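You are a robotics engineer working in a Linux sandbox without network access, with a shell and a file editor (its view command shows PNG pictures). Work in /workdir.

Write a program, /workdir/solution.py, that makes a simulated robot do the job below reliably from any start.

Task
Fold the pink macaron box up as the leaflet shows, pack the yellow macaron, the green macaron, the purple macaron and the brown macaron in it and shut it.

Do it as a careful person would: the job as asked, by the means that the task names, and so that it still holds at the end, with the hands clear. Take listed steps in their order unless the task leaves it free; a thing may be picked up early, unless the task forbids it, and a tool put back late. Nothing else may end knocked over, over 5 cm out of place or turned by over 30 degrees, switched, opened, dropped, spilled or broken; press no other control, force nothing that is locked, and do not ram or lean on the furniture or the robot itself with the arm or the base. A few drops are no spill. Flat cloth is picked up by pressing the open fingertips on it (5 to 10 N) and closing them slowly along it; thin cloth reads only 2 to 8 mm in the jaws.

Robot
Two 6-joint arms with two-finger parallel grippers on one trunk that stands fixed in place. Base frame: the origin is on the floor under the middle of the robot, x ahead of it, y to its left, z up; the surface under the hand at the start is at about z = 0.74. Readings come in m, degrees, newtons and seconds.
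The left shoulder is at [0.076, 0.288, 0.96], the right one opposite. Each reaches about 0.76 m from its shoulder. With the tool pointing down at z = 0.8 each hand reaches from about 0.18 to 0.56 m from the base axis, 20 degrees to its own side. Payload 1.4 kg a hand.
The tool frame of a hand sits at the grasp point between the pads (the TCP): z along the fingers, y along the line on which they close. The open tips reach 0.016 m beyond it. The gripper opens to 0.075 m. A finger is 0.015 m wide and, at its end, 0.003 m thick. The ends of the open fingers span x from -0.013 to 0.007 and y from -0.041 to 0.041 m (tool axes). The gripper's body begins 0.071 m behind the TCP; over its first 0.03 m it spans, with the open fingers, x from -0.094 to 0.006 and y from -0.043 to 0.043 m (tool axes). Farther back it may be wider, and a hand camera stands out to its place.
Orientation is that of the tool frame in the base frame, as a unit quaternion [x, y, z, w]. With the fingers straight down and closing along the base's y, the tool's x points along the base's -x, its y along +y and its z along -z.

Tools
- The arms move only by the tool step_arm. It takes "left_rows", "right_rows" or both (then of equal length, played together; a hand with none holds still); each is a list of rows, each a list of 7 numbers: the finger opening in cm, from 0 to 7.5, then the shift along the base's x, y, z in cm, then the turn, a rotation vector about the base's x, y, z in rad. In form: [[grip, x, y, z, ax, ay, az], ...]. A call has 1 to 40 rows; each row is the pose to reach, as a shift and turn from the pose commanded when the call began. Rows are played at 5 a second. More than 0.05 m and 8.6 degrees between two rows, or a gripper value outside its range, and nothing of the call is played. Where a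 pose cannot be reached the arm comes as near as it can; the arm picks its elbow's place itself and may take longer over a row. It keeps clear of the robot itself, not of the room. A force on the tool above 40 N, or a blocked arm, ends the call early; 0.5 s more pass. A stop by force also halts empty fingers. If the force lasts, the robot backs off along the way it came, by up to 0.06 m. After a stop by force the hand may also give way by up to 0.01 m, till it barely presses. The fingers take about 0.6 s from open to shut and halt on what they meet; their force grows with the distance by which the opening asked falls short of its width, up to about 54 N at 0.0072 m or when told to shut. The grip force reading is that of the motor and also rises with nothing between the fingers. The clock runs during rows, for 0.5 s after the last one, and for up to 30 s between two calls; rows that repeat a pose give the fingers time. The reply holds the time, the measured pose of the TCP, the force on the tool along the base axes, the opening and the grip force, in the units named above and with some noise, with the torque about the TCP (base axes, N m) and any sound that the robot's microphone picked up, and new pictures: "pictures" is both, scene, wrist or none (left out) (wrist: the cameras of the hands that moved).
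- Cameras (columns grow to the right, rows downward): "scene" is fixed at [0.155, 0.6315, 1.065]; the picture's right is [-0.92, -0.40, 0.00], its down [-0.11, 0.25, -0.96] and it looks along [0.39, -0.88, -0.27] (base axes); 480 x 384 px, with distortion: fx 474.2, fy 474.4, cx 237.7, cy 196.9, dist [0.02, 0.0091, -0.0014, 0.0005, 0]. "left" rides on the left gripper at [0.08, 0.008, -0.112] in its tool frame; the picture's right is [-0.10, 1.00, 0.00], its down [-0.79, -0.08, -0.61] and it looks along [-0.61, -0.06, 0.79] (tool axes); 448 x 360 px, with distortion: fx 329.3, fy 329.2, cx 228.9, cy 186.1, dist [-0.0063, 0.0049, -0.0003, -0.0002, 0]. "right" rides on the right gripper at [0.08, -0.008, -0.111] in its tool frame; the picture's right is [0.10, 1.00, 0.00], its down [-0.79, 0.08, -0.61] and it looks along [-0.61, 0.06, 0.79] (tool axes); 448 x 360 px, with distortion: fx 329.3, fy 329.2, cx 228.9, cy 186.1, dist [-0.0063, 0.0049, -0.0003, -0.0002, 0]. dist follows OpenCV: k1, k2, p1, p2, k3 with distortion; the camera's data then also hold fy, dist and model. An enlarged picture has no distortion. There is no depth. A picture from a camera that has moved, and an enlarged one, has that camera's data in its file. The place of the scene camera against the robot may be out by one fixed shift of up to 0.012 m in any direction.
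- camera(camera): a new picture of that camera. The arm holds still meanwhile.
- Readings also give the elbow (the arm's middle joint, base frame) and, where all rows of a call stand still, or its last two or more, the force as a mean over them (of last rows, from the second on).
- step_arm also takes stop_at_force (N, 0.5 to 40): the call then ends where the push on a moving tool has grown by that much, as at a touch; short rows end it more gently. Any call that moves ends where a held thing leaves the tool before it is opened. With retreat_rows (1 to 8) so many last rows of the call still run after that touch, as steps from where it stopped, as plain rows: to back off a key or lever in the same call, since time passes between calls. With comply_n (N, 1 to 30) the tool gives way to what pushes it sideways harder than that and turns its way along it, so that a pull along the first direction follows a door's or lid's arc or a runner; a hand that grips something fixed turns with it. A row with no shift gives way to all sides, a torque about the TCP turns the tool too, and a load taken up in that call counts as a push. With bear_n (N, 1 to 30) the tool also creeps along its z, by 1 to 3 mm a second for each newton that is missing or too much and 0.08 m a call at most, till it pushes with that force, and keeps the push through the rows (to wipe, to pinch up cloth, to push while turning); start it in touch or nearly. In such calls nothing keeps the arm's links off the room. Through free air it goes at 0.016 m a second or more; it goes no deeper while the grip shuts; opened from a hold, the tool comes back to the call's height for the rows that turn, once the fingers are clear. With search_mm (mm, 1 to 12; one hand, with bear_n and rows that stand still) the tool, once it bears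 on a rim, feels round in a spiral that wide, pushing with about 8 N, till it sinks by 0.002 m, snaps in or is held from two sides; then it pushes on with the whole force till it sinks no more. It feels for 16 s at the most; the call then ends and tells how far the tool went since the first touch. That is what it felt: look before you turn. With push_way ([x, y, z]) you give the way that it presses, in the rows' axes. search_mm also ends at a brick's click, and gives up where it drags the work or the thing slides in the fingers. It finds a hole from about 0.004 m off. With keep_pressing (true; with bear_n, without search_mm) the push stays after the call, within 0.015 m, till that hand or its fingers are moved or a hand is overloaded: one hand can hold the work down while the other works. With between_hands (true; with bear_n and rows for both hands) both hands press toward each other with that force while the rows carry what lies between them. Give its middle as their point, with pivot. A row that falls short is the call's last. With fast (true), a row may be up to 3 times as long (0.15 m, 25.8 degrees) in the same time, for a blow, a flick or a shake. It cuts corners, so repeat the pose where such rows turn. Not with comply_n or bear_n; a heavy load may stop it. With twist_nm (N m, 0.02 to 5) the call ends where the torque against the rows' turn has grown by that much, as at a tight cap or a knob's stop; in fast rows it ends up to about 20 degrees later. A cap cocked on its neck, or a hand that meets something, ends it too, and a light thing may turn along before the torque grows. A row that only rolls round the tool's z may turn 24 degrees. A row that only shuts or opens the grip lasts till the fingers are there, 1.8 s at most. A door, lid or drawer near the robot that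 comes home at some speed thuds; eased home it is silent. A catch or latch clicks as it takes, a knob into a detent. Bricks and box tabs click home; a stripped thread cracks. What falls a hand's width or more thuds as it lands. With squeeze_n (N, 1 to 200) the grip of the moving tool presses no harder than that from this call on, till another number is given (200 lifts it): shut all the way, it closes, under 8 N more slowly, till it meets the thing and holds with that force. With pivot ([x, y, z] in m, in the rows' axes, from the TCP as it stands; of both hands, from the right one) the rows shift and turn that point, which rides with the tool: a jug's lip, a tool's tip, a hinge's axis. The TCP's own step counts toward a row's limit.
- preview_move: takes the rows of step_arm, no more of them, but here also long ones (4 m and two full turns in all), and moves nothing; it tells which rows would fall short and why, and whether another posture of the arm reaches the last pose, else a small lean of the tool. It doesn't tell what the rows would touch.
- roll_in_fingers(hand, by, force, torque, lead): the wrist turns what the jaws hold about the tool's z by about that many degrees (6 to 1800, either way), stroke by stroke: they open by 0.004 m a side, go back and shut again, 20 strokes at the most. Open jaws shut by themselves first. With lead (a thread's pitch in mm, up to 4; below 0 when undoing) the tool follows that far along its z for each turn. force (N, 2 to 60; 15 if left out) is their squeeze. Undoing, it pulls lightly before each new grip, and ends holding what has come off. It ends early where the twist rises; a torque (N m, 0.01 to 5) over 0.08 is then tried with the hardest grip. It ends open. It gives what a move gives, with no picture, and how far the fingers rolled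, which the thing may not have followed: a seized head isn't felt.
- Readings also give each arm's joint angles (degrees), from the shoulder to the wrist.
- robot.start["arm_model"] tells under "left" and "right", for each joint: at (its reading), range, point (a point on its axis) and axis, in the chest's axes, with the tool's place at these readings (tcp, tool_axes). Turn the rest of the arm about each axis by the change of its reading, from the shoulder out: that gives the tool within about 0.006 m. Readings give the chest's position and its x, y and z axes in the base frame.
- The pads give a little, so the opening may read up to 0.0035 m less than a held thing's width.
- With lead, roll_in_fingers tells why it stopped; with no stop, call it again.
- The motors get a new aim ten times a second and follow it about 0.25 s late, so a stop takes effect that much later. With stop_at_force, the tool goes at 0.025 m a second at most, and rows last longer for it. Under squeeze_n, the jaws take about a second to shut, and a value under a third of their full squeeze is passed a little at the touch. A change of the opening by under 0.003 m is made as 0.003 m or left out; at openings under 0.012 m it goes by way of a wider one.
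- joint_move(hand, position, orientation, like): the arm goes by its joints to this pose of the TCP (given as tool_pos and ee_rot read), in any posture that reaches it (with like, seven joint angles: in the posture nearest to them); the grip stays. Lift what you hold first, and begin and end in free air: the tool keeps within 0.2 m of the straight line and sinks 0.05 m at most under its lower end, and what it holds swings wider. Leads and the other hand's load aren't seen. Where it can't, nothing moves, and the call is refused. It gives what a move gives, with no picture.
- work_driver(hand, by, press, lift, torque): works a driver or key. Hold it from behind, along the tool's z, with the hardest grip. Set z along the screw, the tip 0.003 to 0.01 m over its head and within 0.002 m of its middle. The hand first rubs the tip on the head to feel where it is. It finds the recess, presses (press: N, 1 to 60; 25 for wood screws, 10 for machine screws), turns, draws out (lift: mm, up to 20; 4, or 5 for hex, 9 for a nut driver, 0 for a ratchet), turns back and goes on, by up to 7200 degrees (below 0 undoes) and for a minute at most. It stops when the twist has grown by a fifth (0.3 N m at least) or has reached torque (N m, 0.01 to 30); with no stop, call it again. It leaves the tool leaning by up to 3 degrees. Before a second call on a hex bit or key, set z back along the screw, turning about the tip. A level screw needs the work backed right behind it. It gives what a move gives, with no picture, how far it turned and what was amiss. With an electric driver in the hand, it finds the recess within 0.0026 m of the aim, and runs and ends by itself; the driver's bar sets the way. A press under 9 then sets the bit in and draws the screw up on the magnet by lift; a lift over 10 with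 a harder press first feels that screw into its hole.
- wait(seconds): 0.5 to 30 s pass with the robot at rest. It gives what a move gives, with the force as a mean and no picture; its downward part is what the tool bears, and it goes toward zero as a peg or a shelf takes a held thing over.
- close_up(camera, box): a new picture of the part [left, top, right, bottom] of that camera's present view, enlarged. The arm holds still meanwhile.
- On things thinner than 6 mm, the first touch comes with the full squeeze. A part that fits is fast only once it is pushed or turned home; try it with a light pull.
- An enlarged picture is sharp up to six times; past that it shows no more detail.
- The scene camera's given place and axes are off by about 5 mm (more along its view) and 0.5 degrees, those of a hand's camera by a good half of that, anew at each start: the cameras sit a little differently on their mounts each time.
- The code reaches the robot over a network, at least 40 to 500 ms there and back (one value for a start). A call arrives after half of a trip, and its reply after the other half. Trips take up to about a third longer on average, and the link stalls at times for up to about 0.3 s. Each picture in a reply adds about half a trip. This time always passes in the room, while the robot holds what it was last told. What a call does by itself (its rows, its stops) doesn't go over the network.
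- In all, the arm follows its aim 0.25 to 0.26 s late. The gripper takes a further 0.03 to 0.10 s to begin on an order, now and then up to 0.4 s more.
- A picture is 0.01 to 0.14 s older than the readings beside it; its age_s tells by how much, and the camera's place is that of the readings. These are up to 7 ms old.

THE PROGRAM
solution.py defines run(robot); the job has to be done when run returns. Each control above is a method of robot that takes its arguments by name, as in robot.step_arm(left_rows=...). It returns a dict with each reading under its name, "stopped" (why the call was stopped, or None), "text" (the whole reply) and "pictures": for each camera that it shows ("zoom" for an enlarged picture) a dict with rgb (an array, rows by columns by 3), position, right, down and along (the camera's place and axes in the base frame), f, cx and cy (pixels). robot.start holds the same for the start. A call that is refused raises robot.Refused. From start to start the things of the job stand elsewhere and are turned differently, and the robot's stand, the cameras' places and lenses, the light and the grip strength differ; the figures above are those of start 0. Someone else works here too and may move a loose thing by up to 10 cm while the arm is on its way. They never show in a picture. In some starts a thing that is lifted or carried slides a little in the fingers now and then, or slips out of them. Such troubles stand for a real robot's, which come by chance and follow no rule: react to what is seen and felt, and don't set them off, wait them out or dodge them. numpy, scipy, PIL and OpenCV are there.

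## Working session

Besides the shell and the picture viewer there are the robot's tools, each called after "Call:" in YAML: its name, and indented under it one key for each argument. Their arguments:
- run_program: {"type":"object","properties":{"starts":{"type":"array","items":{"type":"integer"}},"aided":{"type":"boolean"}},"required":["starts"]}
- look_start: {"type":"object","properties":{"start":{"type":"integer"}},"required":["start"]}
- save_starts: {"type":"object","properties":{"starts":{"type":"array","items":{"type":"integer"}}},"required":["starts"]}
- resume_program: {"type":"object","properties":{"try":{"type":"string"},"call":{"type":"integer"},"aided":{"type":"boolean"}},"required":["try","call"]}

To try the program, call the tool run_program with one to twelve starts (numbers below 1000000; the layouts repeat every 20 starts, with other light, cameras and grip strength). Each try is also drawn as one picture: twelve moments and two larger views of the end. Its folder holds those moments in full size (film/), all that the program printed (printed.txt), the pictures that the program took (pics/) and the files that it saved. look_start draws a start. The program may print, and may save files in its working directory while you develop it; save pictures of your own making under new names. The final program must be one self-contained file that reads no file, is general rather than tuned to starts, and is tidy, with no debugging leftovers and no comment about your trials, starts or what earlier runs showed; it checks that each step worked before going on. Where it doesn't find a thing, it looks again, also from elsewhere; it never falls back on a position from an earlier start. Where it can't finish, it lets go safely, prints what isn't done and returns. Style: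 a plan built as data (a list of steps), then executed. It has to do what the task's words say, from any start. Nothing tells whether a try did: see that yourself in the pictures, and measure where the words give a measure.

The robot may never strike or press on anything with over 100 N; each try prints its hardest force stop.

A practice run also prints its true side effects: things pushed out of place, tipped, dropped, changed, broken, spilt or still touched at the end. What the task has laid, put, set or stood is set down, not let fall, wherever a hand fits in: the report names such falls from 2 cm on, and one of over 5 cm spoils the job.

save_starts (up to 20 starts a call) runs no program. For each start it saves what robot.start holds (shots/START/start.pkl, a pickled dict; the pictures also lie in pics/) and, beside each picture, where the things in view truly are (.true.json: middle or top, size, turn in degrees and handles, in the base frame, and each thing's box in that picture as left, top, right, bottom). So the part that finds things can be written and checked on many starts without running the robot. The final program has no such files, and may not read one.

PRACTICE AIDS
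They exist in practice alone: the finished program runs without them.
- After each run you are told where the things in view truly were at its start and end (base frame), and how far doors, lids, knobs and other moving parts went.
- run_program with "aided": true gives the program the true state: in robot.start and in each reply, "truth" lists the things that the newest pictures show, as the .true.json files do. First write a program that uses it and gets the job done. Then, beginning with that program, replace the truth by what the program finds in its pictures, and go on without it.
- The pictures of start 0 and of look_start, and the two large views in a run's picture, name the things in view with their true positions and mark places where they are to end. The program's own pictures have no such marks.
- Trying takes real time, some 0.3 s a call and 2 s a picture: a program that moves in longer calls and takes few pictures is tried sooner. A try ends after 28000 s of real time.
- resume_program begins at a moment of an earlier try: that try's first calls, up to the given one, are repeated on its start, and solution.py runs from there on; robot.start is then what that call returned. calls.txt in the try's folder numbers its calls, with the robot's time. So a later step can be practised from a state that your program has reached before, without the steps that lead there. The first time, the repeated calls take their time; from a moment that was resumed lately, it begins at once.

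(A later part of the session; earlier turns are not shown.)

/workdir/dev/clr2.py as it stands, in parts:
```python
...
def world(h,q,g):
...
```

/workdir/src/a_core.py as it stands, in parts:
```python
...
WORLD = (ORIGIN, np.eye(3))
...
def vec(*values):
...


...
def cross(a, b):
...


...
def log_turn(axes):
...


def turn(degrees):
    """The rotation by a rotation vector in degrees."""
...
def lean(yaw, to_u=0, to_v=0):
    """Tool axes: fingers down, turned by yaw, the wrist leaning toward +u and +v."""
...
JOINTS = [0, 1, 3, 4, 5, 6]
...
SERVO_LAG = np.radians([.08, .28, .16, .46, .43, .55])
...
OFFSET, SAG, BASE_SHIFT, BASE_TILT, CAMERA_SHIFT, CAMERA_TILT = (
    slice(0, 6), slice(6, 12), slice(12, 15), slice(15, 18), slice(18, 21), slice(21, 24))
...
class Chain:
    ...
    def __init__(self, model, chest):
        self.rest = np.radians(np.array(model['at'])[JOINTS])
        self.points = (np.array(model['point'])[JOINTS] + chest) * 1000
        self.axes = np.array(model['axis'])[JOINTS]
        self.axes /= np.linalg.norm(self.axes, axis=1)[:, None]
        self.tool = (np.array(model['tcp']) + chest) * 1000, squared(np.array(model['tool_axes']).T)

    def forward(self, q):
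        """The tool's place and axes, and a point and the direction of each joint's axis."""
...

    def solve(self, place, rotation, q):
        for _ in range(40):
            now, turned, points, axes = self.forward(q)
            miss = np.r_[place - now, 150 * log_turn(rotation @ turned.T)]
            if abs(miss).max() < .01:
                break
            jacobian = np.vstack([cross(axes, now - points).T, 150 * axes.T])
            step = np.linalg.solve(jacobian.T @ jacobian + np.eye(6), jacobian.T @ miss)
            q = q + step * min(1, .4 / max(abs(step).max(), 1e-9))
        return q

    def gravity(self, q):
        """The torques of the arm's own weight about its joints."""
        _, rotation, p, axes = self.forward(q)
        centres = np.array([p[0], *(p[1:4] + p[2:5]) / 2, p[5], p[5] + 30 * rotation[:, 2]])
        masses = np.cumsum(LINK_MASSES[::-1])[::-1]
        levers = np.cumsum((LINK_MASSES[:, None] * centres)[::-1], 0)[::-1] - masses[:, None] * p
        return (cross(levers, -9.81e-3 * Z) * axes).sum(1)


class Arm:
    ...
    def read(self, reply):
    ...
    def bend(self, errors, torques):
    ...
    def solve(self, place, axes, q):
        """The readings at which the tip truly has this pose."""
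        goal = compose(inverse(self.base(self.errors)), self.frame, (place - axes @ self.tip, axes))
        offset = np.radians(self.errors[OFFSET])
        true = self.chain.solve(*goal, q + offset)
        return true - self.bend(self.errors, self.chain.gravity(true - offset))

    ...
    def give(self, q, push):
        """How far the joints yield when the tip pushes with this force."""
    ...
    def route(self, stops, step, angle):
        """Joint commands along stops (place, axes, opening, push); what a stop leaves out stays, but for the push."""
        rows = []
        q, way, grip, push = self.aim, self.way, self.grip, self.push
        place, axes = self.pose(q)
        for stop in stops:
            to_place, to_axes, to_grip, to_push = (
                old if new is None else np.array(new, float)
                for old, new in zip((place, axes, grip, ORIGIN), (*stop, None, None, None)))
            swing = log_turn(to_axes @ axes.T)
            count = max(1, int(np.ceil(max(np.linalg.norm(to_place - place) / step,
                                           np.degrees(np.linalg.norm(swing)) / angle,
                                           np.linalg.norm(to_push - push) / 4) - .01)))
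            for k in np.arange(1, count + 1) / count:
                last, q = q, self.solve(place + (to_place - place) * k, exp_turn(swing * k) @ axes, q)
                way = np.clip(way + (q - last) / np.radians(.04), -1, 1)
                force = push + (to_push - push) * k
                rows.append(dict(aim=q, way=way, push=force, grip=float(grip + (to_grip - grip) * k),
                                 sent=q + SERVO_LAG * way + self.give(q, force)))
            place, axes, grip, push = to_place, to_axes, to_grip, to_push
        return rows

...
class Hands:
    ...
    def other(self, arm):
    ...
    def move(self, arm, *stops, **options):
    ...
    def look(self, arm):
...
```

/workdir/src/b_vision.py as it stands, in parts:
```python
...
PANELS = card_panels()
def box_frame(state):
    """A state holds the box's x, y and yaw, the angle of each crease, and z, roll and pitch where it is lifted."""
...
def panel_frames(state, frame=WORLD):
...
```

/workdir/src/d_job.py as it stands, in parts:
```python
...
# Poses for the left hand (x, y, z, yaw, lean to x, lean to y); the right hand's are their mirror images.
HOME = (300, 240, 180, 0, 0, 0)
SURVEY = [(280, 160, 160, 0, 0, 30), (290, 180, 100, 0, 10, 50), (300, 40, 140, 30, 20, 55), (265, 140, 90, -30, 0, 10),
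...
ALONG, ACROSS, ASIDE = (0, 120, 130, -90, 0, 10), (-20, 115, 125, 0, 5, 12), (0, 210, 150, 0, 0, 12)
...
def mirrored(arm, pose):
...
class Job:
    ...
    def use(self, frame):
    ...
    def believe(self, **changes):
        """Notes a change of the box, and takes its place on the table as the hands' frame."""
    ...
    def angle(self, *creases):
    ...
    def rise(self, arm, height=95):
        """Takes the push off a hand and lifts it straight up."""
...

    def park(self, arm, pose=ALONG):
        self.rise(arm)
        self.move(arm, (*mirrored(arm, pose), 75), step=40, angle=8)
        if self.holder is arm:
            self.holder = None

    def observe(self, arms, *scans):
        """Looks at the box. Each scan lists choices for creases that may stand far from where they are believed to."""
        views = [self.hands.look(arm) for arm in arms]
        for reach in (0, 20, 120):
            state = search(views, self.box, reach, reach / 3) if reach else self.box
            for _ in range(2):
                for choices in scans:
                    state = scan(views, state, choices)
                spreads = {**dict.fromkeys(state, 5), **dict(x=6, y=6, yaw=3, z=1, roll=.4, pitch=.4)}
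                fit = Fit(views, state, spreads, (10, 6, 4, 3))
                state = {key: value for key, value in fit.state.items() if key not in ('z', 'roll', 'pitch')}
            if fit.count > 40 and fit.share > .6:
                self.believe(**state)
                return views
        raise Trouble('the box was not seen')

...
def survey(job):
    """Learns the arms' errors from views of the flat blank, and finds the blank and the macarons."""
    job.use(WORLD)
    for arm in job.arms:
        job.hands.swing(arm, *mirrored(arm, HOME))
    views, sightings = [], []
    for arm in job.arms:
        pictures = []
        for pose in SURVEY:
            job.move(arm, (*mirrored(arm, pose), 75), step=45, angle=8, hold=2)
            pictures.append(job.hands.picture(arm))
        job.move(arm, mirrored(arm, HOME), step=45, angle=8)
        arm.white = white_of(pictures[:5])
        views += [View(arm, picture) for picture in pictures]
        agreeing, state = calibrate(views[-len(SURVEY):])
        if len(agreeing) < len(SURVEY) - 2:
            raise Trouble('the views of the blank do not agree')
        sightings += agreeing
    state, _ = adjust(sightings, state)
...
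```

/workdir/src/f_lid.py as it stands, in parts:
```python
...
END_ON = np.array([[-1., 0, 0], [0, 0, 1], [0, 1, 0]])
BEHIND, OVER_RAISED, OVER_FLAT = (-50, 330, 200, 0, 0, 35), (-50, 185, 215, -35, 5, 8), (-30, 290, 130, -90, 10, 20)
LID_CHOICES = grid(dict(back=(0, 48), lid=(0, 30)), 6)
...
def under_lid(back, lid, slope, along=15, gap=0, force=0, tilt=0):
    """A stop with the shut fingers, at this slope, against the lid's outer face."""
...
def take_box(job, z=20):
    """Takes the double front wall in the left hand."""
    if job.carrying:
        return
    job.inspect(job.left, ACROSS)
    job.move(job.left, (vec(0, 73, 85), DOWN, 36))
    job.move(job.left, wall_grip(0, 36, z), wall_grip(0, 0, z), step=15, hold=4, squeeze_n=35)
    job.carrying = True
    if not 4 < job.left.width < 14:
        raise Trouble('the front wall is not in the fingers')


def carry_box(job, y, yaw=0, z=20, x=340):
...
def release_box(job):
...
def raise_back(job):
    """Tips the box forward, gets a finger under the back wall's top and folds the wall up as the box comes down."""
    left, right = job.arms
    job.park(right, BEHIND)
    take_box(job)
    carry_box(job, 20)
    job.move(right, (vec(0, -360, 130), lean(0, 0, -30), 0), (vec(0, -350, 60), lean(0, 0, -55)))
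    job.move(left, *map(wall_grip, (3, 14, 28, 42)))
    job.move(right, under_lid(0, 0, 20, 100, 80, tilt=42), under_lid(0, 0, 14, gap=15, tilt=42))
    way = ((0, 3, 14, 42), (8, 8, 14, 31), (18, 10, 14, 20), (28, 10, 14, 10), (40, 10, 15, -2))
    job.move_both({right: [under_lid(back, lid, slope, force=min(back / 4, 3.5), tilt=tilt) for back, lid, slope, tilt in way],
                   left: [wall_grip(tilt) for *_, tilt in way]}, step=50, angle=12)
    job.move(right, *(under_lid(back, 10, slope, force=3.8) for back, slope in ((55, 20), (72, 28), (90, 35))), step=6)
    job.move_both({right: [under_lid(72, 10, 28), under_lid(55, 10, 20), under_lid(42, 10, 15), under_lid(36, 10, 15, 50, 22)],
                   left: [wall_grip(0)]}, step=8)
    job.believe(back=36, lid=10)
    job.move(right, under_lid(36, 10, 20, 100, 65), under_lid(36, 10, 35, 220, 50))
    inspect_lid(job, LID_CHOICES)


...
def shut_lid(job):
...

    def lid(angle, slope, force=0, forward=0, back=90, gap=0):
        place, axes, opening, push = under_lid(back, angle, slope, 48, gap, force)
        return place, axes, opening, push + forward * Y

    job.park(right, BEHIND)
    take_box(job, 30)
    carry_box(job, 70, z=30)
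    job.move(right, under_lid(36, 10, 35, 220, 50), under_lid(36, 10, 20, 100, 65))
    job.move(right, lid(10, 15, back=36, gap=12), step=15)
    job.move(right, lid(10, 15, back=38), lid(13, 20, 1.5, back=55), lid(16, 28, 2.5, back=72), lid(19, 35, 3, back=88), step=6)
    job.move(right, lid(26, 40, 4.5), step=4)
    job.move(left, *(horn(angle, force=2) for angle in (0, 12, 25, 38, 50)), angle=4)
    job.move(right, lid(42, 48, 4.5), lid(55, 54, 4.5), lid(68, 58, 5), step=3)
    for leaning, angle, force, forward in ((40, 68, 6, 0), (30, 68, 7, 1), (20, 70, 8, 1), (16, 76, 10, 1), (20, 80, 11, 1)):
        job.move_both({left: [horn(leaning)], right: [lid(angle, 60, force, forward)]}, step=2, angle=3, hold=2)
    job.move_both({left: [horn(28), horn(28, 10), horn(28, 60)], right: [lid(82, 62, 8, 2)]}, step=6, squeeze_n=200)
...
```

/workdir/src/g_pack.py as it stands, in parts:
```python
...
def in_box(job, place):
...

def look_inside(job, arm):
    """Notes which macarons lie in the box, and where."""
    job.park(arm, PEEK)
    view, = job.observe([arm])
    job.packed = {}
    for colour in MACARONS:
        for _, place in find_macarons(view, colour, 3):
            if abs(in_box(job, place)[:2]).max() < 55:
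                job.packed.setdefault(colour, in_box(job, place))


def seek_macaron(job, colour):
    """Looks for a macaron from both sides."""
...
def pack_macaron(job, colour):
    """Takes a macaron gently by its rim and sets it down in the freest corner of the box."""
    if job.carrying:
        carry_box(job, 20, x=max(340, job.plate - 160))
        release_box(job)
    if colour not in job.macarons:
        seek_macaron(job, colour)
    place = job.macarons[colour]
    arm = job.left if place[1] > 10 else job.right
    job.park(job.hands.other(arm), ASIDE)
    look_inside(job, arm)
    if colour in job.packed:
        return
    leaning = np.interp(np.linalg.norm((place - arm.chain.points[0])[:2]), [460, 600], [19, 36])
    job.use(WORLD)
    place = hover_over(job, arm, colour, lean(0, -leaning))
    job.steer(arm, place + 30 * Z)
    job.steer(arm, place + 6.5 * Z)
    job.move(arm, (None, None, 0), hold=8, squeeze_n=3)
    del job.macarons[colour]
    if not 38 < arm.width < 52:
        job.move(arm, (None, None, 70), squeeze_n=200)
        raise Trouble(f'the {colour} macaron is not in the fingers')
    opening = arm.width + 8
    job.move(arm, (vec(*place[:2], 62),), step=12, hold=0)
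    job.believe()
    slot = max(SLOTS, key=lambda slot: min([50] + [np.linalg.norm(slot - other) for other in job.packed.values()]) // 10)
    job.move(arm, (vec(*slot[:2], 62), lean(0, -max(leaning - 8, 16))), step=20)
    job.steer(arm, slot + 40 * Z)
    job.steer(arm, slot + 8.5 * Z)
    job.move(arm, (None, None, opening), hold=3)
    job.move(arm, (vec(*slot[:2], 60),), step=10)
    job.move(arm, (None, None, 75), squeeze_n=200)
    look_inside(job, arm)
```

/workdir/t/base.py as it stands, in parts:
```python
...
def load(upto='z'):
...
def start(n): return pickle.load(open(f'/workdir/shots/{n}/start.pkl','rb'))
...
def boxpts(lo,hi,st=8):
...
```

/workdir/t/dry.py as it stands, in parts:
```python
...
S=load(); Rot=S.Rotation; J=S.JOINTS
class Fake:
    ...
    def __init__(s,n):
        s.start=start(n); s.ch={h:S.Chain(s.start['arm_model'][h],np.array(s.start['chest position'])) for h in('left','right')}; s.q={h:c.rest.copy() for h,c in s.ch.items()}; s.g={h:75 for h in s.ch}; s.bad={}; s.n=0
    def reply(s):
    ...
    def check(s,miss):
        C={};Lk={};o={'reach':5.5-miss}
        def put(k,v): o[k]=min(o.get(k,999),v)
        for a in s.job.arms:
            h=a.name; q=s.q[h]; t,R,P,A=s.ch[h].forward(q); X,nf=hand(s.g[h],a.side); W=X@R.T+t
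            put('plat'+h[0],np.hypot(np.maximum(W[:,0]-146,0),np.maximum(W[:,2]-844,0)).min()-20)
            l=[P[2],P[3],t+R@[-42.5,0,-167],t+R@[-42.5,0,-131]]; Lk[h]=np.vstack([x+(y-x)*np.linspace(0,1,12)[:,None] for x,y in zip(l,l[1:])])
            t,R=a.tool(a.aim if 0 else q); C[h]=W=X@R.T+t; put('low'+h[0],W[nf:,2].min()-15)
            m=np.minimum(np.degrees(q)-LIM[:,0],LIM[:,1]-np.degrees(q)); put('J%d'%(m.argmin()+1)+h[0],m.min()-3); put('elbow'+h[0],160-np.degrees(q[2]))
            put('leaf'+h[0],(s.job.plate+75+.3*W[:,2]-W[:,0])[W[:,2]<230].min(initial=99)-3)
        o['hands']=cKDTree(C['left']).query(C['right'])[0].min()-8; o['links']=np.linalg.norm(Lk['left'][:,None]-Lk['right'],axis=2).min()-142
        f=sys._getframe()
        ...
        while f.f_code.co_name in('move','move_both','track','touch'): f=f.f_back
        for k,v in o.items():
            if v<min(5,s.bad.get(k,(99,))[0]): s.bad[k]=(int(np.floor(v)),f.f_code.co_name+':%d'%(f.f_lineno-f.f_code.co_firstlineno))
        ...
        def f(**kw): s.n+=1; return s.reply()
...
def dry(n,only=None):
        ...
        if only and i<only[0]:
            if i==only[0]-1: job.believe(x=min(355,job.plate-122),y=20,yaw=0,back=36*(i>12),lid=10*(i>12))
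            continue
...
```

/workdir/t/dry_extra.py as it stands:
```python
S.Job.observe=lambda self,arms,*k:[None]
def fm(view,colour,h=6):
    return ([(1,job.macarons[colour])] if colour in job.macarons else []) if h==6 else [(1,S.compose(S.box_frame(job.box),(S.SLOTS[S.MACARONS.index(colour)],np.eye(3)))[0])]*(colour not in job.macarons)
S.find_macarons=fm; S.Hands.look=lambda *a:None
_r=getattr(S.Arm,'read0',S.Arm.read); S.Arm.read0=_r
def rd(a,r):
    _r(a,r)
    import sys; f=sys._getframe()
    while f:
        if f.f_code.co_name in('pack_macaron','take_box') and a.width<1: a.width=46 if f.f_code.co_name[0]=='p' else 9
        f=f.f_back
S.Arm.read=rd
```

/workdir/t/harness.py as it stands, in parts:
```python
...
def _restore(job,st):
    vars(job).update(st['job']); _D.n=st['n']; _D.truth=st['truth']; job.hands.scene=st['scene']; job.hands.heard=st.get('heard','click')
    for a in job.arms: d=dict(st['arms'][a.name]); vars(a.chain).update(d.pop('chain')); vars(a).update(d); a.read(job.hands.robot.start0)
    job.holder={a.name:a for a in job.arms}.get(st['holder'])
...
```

```bash
cd /workdir/src; python3 - <<'E'
import pickle
m=pickle.load(open('/workdir/shots/5/start.pkl','rb'))['arm_model']; print(m['left']['range'],m['right']['range'])
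s=open('a_core.py').read()
s=s.replace("""        self.points = (np.array(model['point'])""","""        self.limits = np.radians(np.array(model['range'])[JOINTS] + (1, -1)).T
        self.points = (np.array(model['point'])""")
a=s.index("    def solve(self, place, rotation, q):"); b=s.index("    def gravity")
s=s[:a]+'''    def solve(self, place, rotation, q, limits=(-np.inf, np.inf)):
        """The joint angles for a pose; where a joint is at its limit, the place counts more than the turn."""
        for _ in range(40):
            now, turned, points, axes = self.forward(q)
            miss = np.r_[place - now, 40 * log_turn(rotation @ turned.T)]
            jacobian = np.vstack([cross(axes, now - points).T, 40 * axes.T])
            for _ in range(2):
                step = np.linalg.solve(jacobian.T @ jacobian + .1 * np.eye(6), jacobian.T @ miss)
                jacobian = jacobian * ~np.where(step > 0, q >= limits[1], q <= limits[0])
            q = np.clip(q + step * min(1, .4 / max(abs(step).max(), 1e-9)), *limits)
            if abs(step).max() < 1e-3:
                break
        return q

'''+s[b:]
s=s.replace("""        offset = np.radians(self.errors[OFFSET])
        true = self.chain.solve(*goal, q + offset)
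        return true - self.bend(self.errors, self.chain.gravity(true - offset))""","""        bend = self.bend(self.errors, self.chain.gravity(q))
        true = self.chain.solve(*goal, q + bend, self.chain.limits + bend)
        return true - self.bend(self.errors, self.chain.gravity(true - bend))""")
s=s.replace("sent=q + SERVO_LAG * way + self.give(q, force)))","sent=np.clip(q + SERVO_LAG * way + self.give(q, force), *self.chain.limits)))")
open('a_core.py','w').write(s)
s=open('../t/dry.py').read()
s=s.replace("put('J%d'%(m.argmin()+1)+h[0],m.min()-3)","put('J%d'%(m.argmin()+1)+h[0],m.min()-5)")
open('../t/dry.py','w').write(s)
s=open('../t/harness.py').read()
s=s.replace("vars(a.chain).update(d.pop('chain'))","vars(a.chain).update(d.pop('chain'))")
open('../t/harness.py','w').write(s)
E
cd ../t; python3 dry.py 5 15 8 13-26
```

```text
[[-148.0, 173.0], [-88.0, 118.0], [0.0, 0.0], [2.0, 175.0], [-88.0, 88.0], [2.0, 178.0], [-118.0, 118.0]] [[-148.0, 173.0], [-88.0, 118.0], [0.0, 0.0], [2.0, 175.0], [-88.0, 88.0], [2.0, 178.0], [-118.0, 118.0]]
LAYOUT 5 (318, 9, 6, 537) calls 227 | 13 raise_back J4r=3@rise:4 lowr=-1@raise_back:10 | 14 bend_wing J4r=4@carry_box:1 | 18 press_wing elbowr=3@press_wing:7 | 20 raise_back lowr=-1@raise_back:10 J4r=3@rise:4 | 21 pack_macaron J4r=3@rise:4 | 25 shut_lid J4r=4@park:2
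LAYOUT 15 (303, 136, 5, 481) calls 227 | 13 raise_back J4r=3@rise:4 lowr=-1@raise_back:10 | 14 bend_wing J4r=4@carry_box:1 | 18 press_wing elbowr=3@press_wing:7 | 20 raise_back lowr=-1@raise_back:10 J4r=3@rise:4 | 21 pack_macaron J4r=3@rise:4 leafl=3@steer:2 | 24 pack_macaron leafr=2@steer:2 | 25 shut_lid J4r=3@shut_lid:18
LAYOUT 8 (381, 69, -34, 595) calls 227 | 13 raise_back J4r=3@rise:4 lowr=-1@raise_back:10 | 14 bend_wing J4r=4@carry_box:1 | 20 raise_back lowr=-1@raise_back:10 J4r=3@rise:4 | 21 pack_macaron J4r=3@rise:4 | 23 pack_macaron J4r=1@park:2 | 24 pack_macaron J4r=0@rise:4 | 25 shut_lid J4r=0@rise:4
```

```bash
cd /workdir/t; sed -i 's/(-50, 330, 200, 0, 0, 35)/(-50, 320, 200, 0, 0, 35)/' ../src/f_lid.py; python3 mk.py trust=1 res=070_start25:13 film=scene,0,-60,60,480,bend_flap,press_wing,shut_lid,inspect_lid
```

```text
resume 070_start25 call 305
```

Call:
resume_program:
  try: "070_start25"
  call: 305
  aided: true

```text
start 25: the program ran to its end; ended at 948 s after 205 calls; force stops 0; side effects: mac box flap is still touched; picture: runs/073_start25/film.png
truly, at the start (base frame, m): pink macaron box middle [0.318, 0.009, 0.741], turned -174.0 degrees; macaron middle [0.544, 0.131, 0.757], turned 87.0 degrees; pink macaron box inside top [0.318, 0.007, 0.743], turned -174.0 degrees; macaron middle [0.539, 0.052, 0.757], turned 127.0 degrees; macaron middle [0.535, -0.028, 0.757], turned 167.0 degrees; macaron middle [0.53, -0.108, 0.757], turned -153.0 degrees; pink macaron box back wall middle [0.327, -0.092, 0.741], turned to -0.0 degrees (shut 90.0, open 0.0); pink macaron box right back ear middle [0.232, -0.1, 0.741], turned to 0.0 degrees (shut 90.0, open 0.0); pink macaron box lid middle [0.336, -0.187, 0.741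], turned to 0.0 degrees (shut 90.0, open 0.0); pink macaron box wall top middle [0.305, 0.136, 0.741], turned to -0.0 degrees (shut 90.0, open 0.0); pink macaron box inner wall middle [0.303, 0.163, 0.741], turned to 0.0 degrees (shut 90.0, open 0.0); pink macaron box left back ear middle [0.422, -0.082, 0.741], turned to 0.0 degrees (shut 90.0, open 0.0); pink macaron box front wall middle [0.308, 0.109, 0.741], turned to -0.0 degrees (shut 90.0, open 0.0); pink macaron box right lid wing middle [0.252, -0.198, 0.741], turned to 0.0 degrees (shut 90.0, open 0.0); pink macaron box right side middle [0.222, -0.001, 0.741], turned to -0.0 degrees (shut 90.0, open 0.0); pink macaron box right front ear middle [0.213, 0.101, 0.741], turned to -0.0 degrees (shut 90.0, open 0.0)
truly, at the end (base frame, m): pink macaron box middle [0.346, 0.188, 0.741], turned 177.0 degrees; macaron middle [0.371, 0.153, 0.754], turned 82.0 degrees; pink macaron box inside top [0.346, 0.186, 0.743], turned 177.0 degrees; macaron middle [0.374, 0.203, 0.754], turned 125.0 degrees; macaron middle [0.535, -0.028, 0.757], turned 167.0 degrees; macaron middle [0.53, -0.108, 0.757], turned -153.0 degrees; pink macaron box lid flap middle [0.335, -0.054, 0.85], turned to 70.8 degrees (shut 90.0, open 0.0); pink macaron box lid middle [0.338, 0.006, 0.798], turned to -0.9 degrees (shut 90.0, open 0.0); pink macaron box left lid wing middle [0.403, 0.009, 0.815], turned to 96.1 degrees (shut 90.0, open 0.0); pink macaron box right lid wing middle [0.273, 0.015, 0.815], turned to 96.8 degrees (shut 90.0, open 0.0); pink macaron box wall top middle [0.35, 0.262, 0.789], turned to 91.1 degrees (shut 90.0, open 0.0); pink macaron box inner wall middle [0.35, 0.258, 0.766], turned to 88.1 degrees (shut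 90.0, open 0.0); pink macaron box front wall middle [0.35, 0.265, 0.766], turned to 89.4 degrees (shut 90.0, open 0.0); pink macaron box right side middle [0.275, 0.191, 0.766], turned to 90.8 degrees (shut 90.0, open 0.0); pink macaron box left side middle [0.418, 0.185, 0.766], turned to 89.6 degrees (shut 90.0, open 0.0); pink macaron box back wall middle [0.342, 0.09, 0.753], turned to 28.5 degrees (shut 90.0, open 0.0)
truly, parts that move: pink macaron box back wall turns from 90 (shut) to 0 (open) degrees: -0 at the start, -1.4 to 90.5 on the way, 28.5 at the end; pink macaron box right back ear turns from 90 (shut) to 0 (open) degrees: 0 at the start, 0 to 90.9 on the way, 90.7 at the end; pink macaron box lid turns from 90 (shut) to 0 (open) degrees: 0 at the start, -2.5 to 7.8 on the way, -0.9 at the end; pink macaron box wall top turns from 90 (shut) to 0 (open) degrees: -0 at the start, -0 to 94.7 on the way, 91.1 at the end; pink macaron box inner wall turns from 90 (shut) to 0 (open) degrees: 0 at the start, 0 to 88.5 on the way, 88.1 at the end; pink macaron box left back ear turns from 90 (shut) to 0 (open) degrees: 0 at the start, 0 to 90.1 on the way, 88.5 at the end; pink macaron box front wall turns from 90 (shut) to 0 (open) degrees: -0 at the start, -0 to 90.5 on the way, 89.4 at the end; pink macaron box right lid wing turns from 90 (shut) to 0 (open) degrees: 0 at the start, 0 to 172 on the way, 96.8 at the end
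pack the purple macaron: the box was not seen
FAILED 23 pack the purple macaron
 | x=346 y=188 yaw=-3 bac=28 nbe~91 lid=-1 rid=91 inn=88 fbe~88 fro=89 nw=97 nea=91 nfe~90 fla=71 ffe~90 fw=96 far=90
```

```bash
cd /workdir/t; ./lg 073 "carry_box\|raise_back\|bend_wing\|take_box" | head -150
```

```text
305 == 13 raise the back wall t=0
310 OBS 0 161 0.85 x=356(349) y=16(19) yaw=4(3) nea=86(91) nbe=96(91) 0s
326 OBS 1 273 0.86 x=340(334) y=19(23) yaw=-1(-1) fbe=86(88) nea=86(91) nfe=82 nbe=86(91) lid=-1(0) 1s
328 == 14 bend the far wing of the lid t=618
342 OBS 2 243 0.88 x=341(335) y=90(95) yaw=0(0) nea=85(91) nfe=78 nbe=87(91) lid=-6(-2) fw=65 0s
344 == 15 bend the near wing of the lid t=654
358 OBS 3 261 0.91 x=342(335) y=97(102) yaw=-9(-10) nea=85(91) nbe=86(91) lid=-4(-0) 0s
360 == 16 bend the tuck flap t=692
363 bend_flap r aim [-20 -289.5 164.9] off [-0.2 -1.7 -1.8] felt [2 1 -2] w69.8 g0 T0.0
364 film 0 x=315 y=63 til~1 nbe=91 rid=94 inn=87 fbe=88 fro=90 nw~66 nea=91 nfe~90 fla=-1 ffe=90 far=90
365 bend_flap r aim [-20 -236.4 124.2] off [-2.2 0.2 -2.8] felt [-3 -1 3] w2.2 g54 T0.2
366 film 1 fla=1 fw=64
367 bend_flap r aim [-20 -260.2 22.2] off [-0 3.5 -2 ] felt [3 1 -4] w2.2 g55 T-0.1
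368 film 2 x=314 y=65 fla=130
369 bend_flap r aim [-20 -284.5 74.6] off [0.6 -0.7 -0.5] felt [-1 0 -0] w30.1 g0 T-0.4
370 film 3 x=315 y=60 lid=-2 fla=67
375 OBS 4 240 0.89 x=321(315) y=58(61) yaw=1(0) nea=84(91) nbe=84(91) bac=10(8) lid=-5 1s
377 == 17 crease the far wing t=721
378 release_box l aim [0.4 74.9 20 ] off [-0.9 -0.2 0.5] felt [2 -1 -2] w25.9 g0 T-0.1
382 pin_lid l aim [-12 -163 45] off [0.3 1.7 0 ] felt [2 -2 -1] w0.0 g44 T0.1
383 pin_lid l aim [-12 -163 14] off [-0.6 1.3 -1.5] felt [1 -1 -1] w0.0 g45 T0.6
384 touch l aim [-12 -163 9] off [-0.3 1.5 -0.1] felt [-0 1 -1] w0.0 g45 T1.0
385 touch l aim [-12 -163 7] off [-0.5 1.7 -0.7] felt [-1 1 -1] w0.0 g44 T1.3
386 touch l aim [-12 -163 5.8] off [-0.7 1.6 -0.3] felt [-0 1 -1] w0.0 g45 T1.1
387 touch l aim [-12 -163 4.6] off [-0.6 1.7 0.2] felt [-0 0 -2] w0.0 g45 T1.4
388 touch l aim [-12 -163 3.4] off [-0.4 1.7 0.5] felt [1 -2 -4] w0.0 g44 T1.9
389 pin_lid l aim [-12 -163 3.9] off [-0.7 0.5 0.4] felt [-1 -4 -25] ff [0 0 -24] w0.0 g44 T10.6
390 OBS 5 176 0.73 x=322(315) y=58(60) yaw=1(0) bac=13(8) 1s
391 press_wing r aim [97.2 -220 28 ] off [-1.6 -1.6 -1.8] felt [0 -0 -1] w75.1 g0 T0.6
392 film 4 til~8 bac=8
393 track r aim [79.2 -220 30.1] off [1.6 -0.7 0.6] felt [-5 -1 4] w75.1 g0 T-0.1
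394 track r aim [64.6 -219.6 31.9] off [4.3 -0.5 1 ] felt [-6 -0 3] ff [-2.5 0 0 ] w75.1 g0 T0.8
395 track r aim [53.8 -219.5 30.2] off [3.1 -0.7 -0.6] felt [-6 -0 2] ff [-4.2 0 -1.5] w75.1 g0 T0.9
396 track r aim [45.1 -219.3 26.5] off [1.5 -0.5 -1.2] felt [-1 -1 1] ff [-4.6 0 -3.9] w75.1 g0 T0.6
397 track r aim [40.8 -219.5 21.5] off [-0.8 -0.8 -3.3] felt [-1 -0 -1] ff [-4 0 -5.7] w75.1 g0 T1.0
398 track r aim [39.3 -219.3 17.4] off [0.1 -0.8 -5.3] felt [-5 -1 1] ff [-3 0 -7.4] w75.1 g0 T1.1
399 track r aim [37.1 -219.2 14.2] off [0.8 -0.2 -5.3] felt [-4 -1 -1] ff [-2.1 0 -9.8] w75.1 g0 T1.7
400 track r aim [35.9 -219.7 11.4] off [2.1 1 -3.8] felt [-3 -1 -6] ff [-1.4 0 -12.9] w75.1 g0 T3.0
401 press_wing r aim [79.2 -220 76 ] off [0.7 0.3 1.2] felt [-0 -1 0] w75.1 g0 T-0.6
402 film 5 fw=96
405 OBS 6 210 0.80 x=323(315) y=56(60) yaw=0(0) 1s
405 == 18 crease the near wing t=768
406 press_wing r aim [-97.2 -220 28 ] off [-3.8 -1.8 -0.9] felt [-1 -0 2] w75.1 g0 T0.4
407 film 6 y=59
408 track r aim [-79.2 -220 30.1] off [-2.8 -0.5 -0.3] felt [3 -0 -3] w75.1 g0 T-0.4
409 track r aim [-64.3 -220.2 32.5] off [-2.2 1.3 -0.2] felt [2 0 -4] ff [2.5 0 0 ] w75.1 g0 T-0.2
410 track r aim [-55.4 -221.1 31.3] off [-3.7 1.2 0.4] felt [7 0 -4] ff [4.2 0 -1.5] w75.1 g0 T-0.9
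411 track r aim [-44.9 -221.1 25.9] off [-0.9 2.7 -0 ] felt [5 -2 -4] ff [4.6 0 -3.9] w75.1 g0 T-0.2
412 track r aim [-41.2 -222.4 20.5] off [-0.1 3.5 0.1] felt [5 -1 -5] ff [4 0 -5.7] w75.1 g0 T-0.3
413 track r aim [-38.6 -223.3 14.4] off [3.9 5.3 1.2] felt [1 -3 -6] ff [3 0 -7.4] w75.1 g0 T1.0
414 track r aim [-40.2 -224.9 8.5] off [6.8 4.4 -0.1] felt [1 -2 -3] ff [2.1 0 -9.8] w75.1 g0 T0.9
415 track r aim [-42.6 -224.5 6.1] off [10.3 4.6 1.5] felt [-1 -1 -11] ff [1.4 0 -12.9] w74.9 g0 T3.6
416 press_wing r aim [-79.2 -220 76 ] off [0.5 0.3 0.5] felt [1 1 1] w75.1 g0 T-0.7
417 film 7 nw=97
420 OBS 7 206 0.74 x=322(315) y=58(59) yaw=1(0) fro=86 bac=3(8) 1s
420 == 19 let the lid go t=791
423 unpin_lid l aim [0 -100 110] off [1 -0.3 0.6] felt [-2 2 -0] w0.0 g44 T-0.3
427 OBS 8 669 0.85 x=321(315) y=59(60) yaw=1(0) ffe=84(90) fbe=93(88) nfe=84(90) nbe=96(91) rid=77(92) inn=84(87) bac=7 1s
427 == 20 raise the back wall again t=805
432 OBS 9 183 0.86 x=321(315) y=59(60) yaw=1(0) fbe=91(88) nbe=95(91) bac=10 0s
448 OBS 10 324 0.82 x=341(334) y=21(24) yaw=-0(-1) nea=85(91) nbe=86(91) fro=87(90) lid=-1 1s
450 == 21 pack the yellow macaron t=852
453 release_box l aim [0 73 20] off [-0.3 0.8 0.3] felt [4 -3 -2] w25.7 g0 T-0.4
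459 OBS 11 156 0.95 x=348(340) y=23(24) yaw=1(-1) 0s
459 mac purple 0.90 [545.6 -27.4] true [535 -28 17]
459 mac brown 0.59 [642.5 -310.6] true [530 -108 17]
460 hover_over l aim [511.9 135.6 110 ] off [-2.2 1.8 -2.5] felt [-3 0 0] w71.6 g0 T0.6
461 hover_over l aim [521.1 135.6 75.4] off [-1.6 1.1 0.1] felt [-0 0 -1] w71.6 g0 T0.8
462 mac yellow 0.93 [550.1 133.4] true [544 131 17]
463 hover_over l aim [534.2 133.4 44.8] off [-0.1 0.5 -0.8] felt [5 -2 -1] w71.6 g0 T-0.8
464 mac yellow 0.94 [551.8 133.2] true [544 131 17]
465 steer l aim [551.8 133.2 36 ] off [0.8 0.5 0.1] felt [7 -2 -2] w71.6 g0 T-0.7
466 steer l aim [551.8 133.2 12.5] off [-1.4 0.6 0.2] felt [-0 0 -1] w71.6 g0 T1.0
467 pack_macaron l aim [551.8 133.2 12.5] off [-0.9 -0.3 -1 ] felt [1 -0 -0] w45.4 g3 T0.4
468 pack_macaron l aim [551.8 133.2 62 ] off [1 0.1 0 ] felt [0 0 3] w45.4 g3 T-1.6
469 pack_macaron l aim [27 -30 62] off [-0.7 0.6 -0.1] felt [-0 1 2] w45.4 g2 T-0.9
470 steer l aim [27 -30 43] off [-1.3 1.4 0.7] felt [-0 0 -1] w45.4 g2 T0.9
471 steer l aim [27.9 -31 42.5] off [-1.8 1.8 0 ] felt [4 -4 -2] w45.4 g2 T-0.5
472 steer l aim [27 -30 11.5] off [-2.2 2.7 -0.4] felt [0 0 -2] w45.4 g3 T1.0
473 steer l aim [28.6 -31.9 11.8] off [0.2 1.5 -0.5] felt [4 -4 -2] w45.4 g2 T-0.7
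474 pack_macaron l aim [28.6 -31.9 11.8] off [-0.3 0.8 -0.1] felt [4 -4 -2] w53.3 g0 T-0.6
475 pack_macaron l aim [27 -30 60] off [0.8 1.5 0.1] felt [-2 2 1] w53.3 g0 T-0.3
476 pack_macaron l aim [27 -30 60] off [1.5 2.4 1.1] felt [-3 2 1] w75.1 g0 T-0.2
479 OBS 12 146 0.95 x=347(341) y=21(23) yaw=0(-1) 0s
479 mac yellow 0.90 [374.1 -7.8] true [367 -7 14]
479 mac green 0.46 [548.9 53.1] true [539 52 17]
479 mac purple 0.90 [544.1 -28.7] true [535 -28 17]
479 == 22 pack the green macaron t=898
484 OBS 13 160 0.96 x=348(341) y=20(23) yaw=-0(-1) 0s
484 mac yellow 0.90 [374.6 -9.2] true [367 -7 14]
484 mac purple 0.91 [546.2 -30.6] true [535 -28 17]
485 hover_over l aim [507.3 54.1 110 ] off [-3.7 2.3 -2.3] felt [4 -3 1] w72.0 g0 T-0.6
486 hover_over l aim [512.9 54.1 73.5] off [-1.5 1.3 -1.2] felt [1 -1 -0] w72.0 g0 T0.3
487 mac green 0.94 [546.6 54 ] true [539 52 17]
488 hover_over l aim [528.9 54 43.9] off [-0.8 0.9 -0.1] felt [5 -3 -1] w72.0 g0 T-0.8
489 mac green 0.93 [547.7 53.4] true [539 52 17]
490 steer l aim [547.7 53.4 36 ] off [-0.1 0.9 0.7] felt [7 -4 -2] w72.0 g0 T-0.8
491 steer l aim [547.7 53.4 12.5] off [-1.4 2.4 0.4] felt [-0 0 -1] w72.0 g0 T0.9
492 steer l aim [548.7 51.7 12.2] off [0.7 0.1 0.5] felt [7 -4 -2] w72.0 g0 T-0.7
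493 steer l aim [547.5 52.8 12.1] off [-0.8 1.4 -0.8] felt [-7 4 3] w68.9 g0 T0.5
494 pack_macaron l aim [547.5 52.8 12.1] off [-0.5 1.8 -0.5] felt [-5 3 2] w45.5 g4 T0.6
495 pack_macaron l aim [547.7 53.4 62 ] off [1.6 0.3 -0.9] felt [1 1 2] w45.5 g3 T-1.6
496 pack_macaron l aim [27 26 62] off [-0.4 1.2 -0.3] felt [-4 4 2] w45.5 g3 T0.2
497 steer l aim [27 26 43] off [-0.7 1.1 0.1] felt [1 1 -0] w45.5 g3 T0.5
498 steer l aim [27 26 11.5] off [-0 2.1 -0.1] felt [1 -0 -0] w45.5 g3 T0.3
499 steer l aim [27 24.5 11.6] off [0.1 0.5 -0 ] felt [3 -3 -3] w45.5 g2 T-0.2
500 pack_macaron l aim [27 24.5 11.6] off [0.8 0.8 0.6] felt [4 -3 -3] w53.5 g0 T-0.3
501 pack_macaron l aim [27 26 60] off [-0.6 0.8 -0.1] felt [1 -0 2] w53.5 g0 T-1.1
502 pack_macaron l aim [27 26 60] off [-0.5 1.6 0.2] felt [-1 2 1] w75.1 g0 T-0.3
505 OBS 14 153 0.94 x=348(341) y=21(23) yaw=0(-1) 0s
505 mac yellow 0.90 [374.9 -8.8] true [367 -8 14]
505 mac green 0.93 [375.3 46.5] true [369 47 14]
505 mac purple 0.90 [544.8 -27.2] true [535 -28 17]
505 == 23 pack the purple macaron t=940
510 OBS 15 21 0.11 x=348(346) y=21(188) yaw=0(-3) bac=36(28) fla=67(71) 1s
510 END x=346 y=188 yaw=-3 bac=28 nbe~91 lid=-1 rid=91 inn=88 fbe~88 fro=89 nw=97 nea=91 nfe~90 fla=71 ffe~90 fw=96 far=90
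```

```bash
cd /workdir/src; python3 - <<'E'
s=open('d_job.py').read()
a=s.index("    def park("); b=s.index("    def observe")
s=s[:a]+'''    def park(self, arm, pose=ALONG):
        """Brings the open hand to a pose; the right hand goes over the lid where that stands up."""
        place, axes = mirrored(arm, pose)
        height = 215 if arm is self.right and 20 < self.angle('back') < 80 else 95
        self.rise(arm, height)
        self.move(arm, (vec(*place[:2], max(place[2], height)), axes, 75), (place,), step=40, angle=8)
        if self.holder is arm:
            self.holder = None

    def park_away(self, arm, pose=AWAY):
        """Parks a hand at a pose that is given in the world."""
        self.use(WORLD)
        self.park(arm, pose)
        self.believe()

'''+s[b:]
s=s.replace("HOME = (300, 240, 180, 0, 0, 0)","HOME, AWAY = (300, 240, 180, 0, 0, 0), (310, 330, 220, 0, -10, 10)")
open('d_job.py','w').write(s)
s=open('g_pack.py').read()
s=s.replace("""    for arm in job.arms:
        job.use(WORLD)
        for pose in ((job.plate - 130, 150, 200, 0, 0, 25), (job.plate - 130, 150, 200, 25, 0, 25)):
            job.park(arm, pose)
            views.append(job.hands.look(arm))
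        job.believe()
        job.park(arm, ASIDE)
""","""    for arm in job.arms:
        job.park_away(job.hands.other(arm))
        for yaw in (-15, 20):
            job.park_away(arm, (job.plate - 130, 150, 220, yaw, -10, 20))
            views.append(job.hands.look(arm))
""")
a=s.index("    if job.carrying:\n        carry_box"); b=s.index("    look_inside(job, arm)\n    if colour in")
s=s[:a]+'''    if colour not in job.macarons:
        seek_macaron(job, colour)
    place = job.macarons[colour]
    if job.carrying or in_box(job, place)[1] < -75:
        job.park_away(job.right)
        take_box(job)
        carry_box(job, min(min(place[1] for place in job.macarons.values()) + 50, 60))
        release_box(job)
    arm = job.left if place[1] + job.box['y'] > -20 else job.right
    job.park_away(job.hands.other(arm))
'''+s[b:]
s=s.replace("lean(0, -max(leaning - 8, 16))","lean(0, -max(leaning - 14, 16))")
open('g_pack.py','w').write(s)
s=open('f_lid.py').read()
s=s.replace("""    job.park(right, BEHIND)
    take_box(job, 30)
    carry_box(job, 70, z=30)
""","""    job.park_away(right)
    take_box(job, 30)
    carry_box(job, 70, z=30)
    job.park(right, BEHIND)
""").replace("(-50, 320, 200, 0, 0, 35)","(-50, 320, 215, 0, 0, 25)")
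s=s.replace("job.move(right, under_lid(36, 10, 35, 220, 50), under_lid(36, 10, 20, 100, 65))","job.move(right, under_lid(36, 10, 35, 240, 0), under_lid(36, 10, 30, 200, 70), under_lid(36, 10, 20, 100, 65))")
s=s.replace("job.move(right, under_lid(36, 10, 20, 100, 65), under_lid(36, 10, 35, 220, 50))","job.move(right, under_lid(36, 10, 20, 100, 65), under_lid(36, 10, 30, 200, 70), under_lid(36, 10, 35, 240, 0))")
open('f_lid.py','w').write(s)
s=open('../t/dry.py').read()
s=s.replace("""        for k,v in o.items():""","""        if f.f_code.co_name in('park','rise','hover_over','steer','pack_macaron','carry_box') or f.f_code.co_name=='raise_back' and 0:
            key=tuple(s.job.box.items())
            if key!=s.__dict__.get('key'):
                fr=S.panel_frames(s.job.box,S.box_frame(s.job.box)); s.key=key; s.tree=cKDTree(np.vstack([boxpts(p.corners.min(0),p.corners.max(0),7)@fr[n][1].T+fr[n][0] for n,p in S.PANELS.items() if n!='floor']))
            for h,W in C.items():
                W=W[W[:,2]>60]; o['card'+h[0]]=s.tree.query(W)[0].min()-8 if not(h=='left' and (s.job.carrying or f.f_code.co_name=='rise') or s.job.holder and s.job.holder.name==h) else 99
        for k,v in o.items():""")
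s=s.replace("back=36*(i>12),lid=10*(i>12))","back=36*(i>12),lid=10*(i>12),**(dict(far=90,near=90,front=90,ridge=90,inner=90,**{f'{s} {e} ear':90 for s in('far','near') for e in('front','back')}) if i>11 else {}),**({'flap':67,'far wing':97,'near wing':97} if i>17 else {}))")
open('../t/dry.py','w').write(s)
E
cd ../t; python3 dry.py 0 4 7 8 20-26 & python3 dry.py 14 15 12 9 20-26; wait
```

```text
LAYOUT 0 (342, -54, 18, 544) calls 131 | 20 raise_back lowr=-1@raise_back:10 | 21 pack_macaron J4l=4@park:5 cardl=4@pack_macaron:32 | 22 pack_macaron J4l=3@rise:4 J4r=-1@park:5 cardr=2@pack_macaron:34 | 23 pack_macaron J4r=-1@rise:4 cardr=4@pack_macaron:32 | 24 pack_macaron J4r=-1@rise:4 cardr=2@pack_macaron:32 | 25 shut_lid J4r=-1@rise:4
LAYOUT 4 (355, 13, -18, 545) calls 131 | 20 raise_back lowr=-1@raise_back:10 | 21 pack_macaron cardl=4@pack_macaron:29 | 22 pack_macaron cardl=2@pack_macaron:32 | 23 pack_macaron cardl=4@pack_macaron:32 | 24 pack_macaron cardl=3@steer:2
LAYOUT 7 (323, 26, 2, 484) calls 131 | 20 raise_back lowr=-1@raise_back:10 | 21 pack_macaron J4r=0@park:5 cardr=4@pack_macaron:29 | 22 pack_macaron J4r=0@rise:4 cardr=2@pack_macaron:32 | 23 pack_macaron J4r=0@rise:4 leafr=3@steer:2 cardr=3@pack_macaron:29 | 24 pack_macaron J4r=0@rise:4 leafr=2@steer:2 cardr=3@pack_macaron:29 | 25 shut_lid J4r=0@rise:4
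LAYOUT 8 (381, 69, -34, 595) calls 135 | 20 raise_back lowr=-1@raise_back:10 | 22 pack_macaron J4r=-2@park:5 cardr=3@pack_macaron:29 | 23 pack_macaron J4r=-2@rise:4 cardr=4@pack_macaron:29 | 24 pack_macaron J4r=-2@rise:4 cardr=2@pack_macaron:32 | 25 shut_lid J4r=-2@rise:4
LAYOUT 14 (384, 32, 18, 595) calls 135 | 20 raise_back lowr=-1@raise_back:10 | 21 pack_macaron J4r=-1@park:5 cardr=4@pack_macaron:29 | 22 pack_macaron J4r=-1@rise:4 cardr=3@pack_macaron:32 | 23 pack_macaron J4r=-1@rise:4 cardr=4@pack_macaron:29 | 24 pack_macaron J4r=-1@rise:4 cardr=2@pack_macaron:34 | 25 shut_lid J4r=-1@rise:4
LAYOUT 15 (303, 136, 5, 481) calls 131 | 20 raise_back lowr=-1@raise_back:10 J4r=4@raise_back:10 | 21 pack_macaron J4r=4@rise:4 leafl=3@steer:2 cardl=3@steer:2 | 22 pack_macaron J4r=0@park:5 cardr=2@pack_macaron:32 | 23 pack_macaron J4r=0@rise:4 cardr=3@pack_macaron:29 | 24 pack_macaron J4r=0@rise:4 leafr=2@steer:2 cardr=2@pack_macaron:32 | 25 shut_lid J4r=0@rise:4
LAYOUT 12 (391, 2, -17, 589) calls 131 | 20 raise_back lowr=-1@raise_back:10 | 21 pack_macaron cardl=4@steer:2 | 23 pack_macaron J4r=-2@park:5 cardr=4@pack_macaron:29 | 24 pack_macaron J4r=-2@rise:4 cardr=2@pack_macaron:32 | 25 shut_lid J4r=-2@rise:4
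LAYOUT 9 (317, -60, -1, 495) calls 131 | 20 raise_back lowr=-1@raise_back:10 | 21 pack_macaron J4l=4@park:5 cardl=4@pack_macaron:32 | 22 pack_macaron J4l=3@rise:4 J4r=-1@park:5 cardr=2@pack_macaron:32 | 23 pack_macaron J4r=-1@rise:4 cardr=4@pack_macaron:29 | 24 pack_macaron J4r=-1@rise:4 leafr=2@steer:2 cardr=2@pack_macaron:32 | 25 shut_lid J4r=-1@rise:4
```

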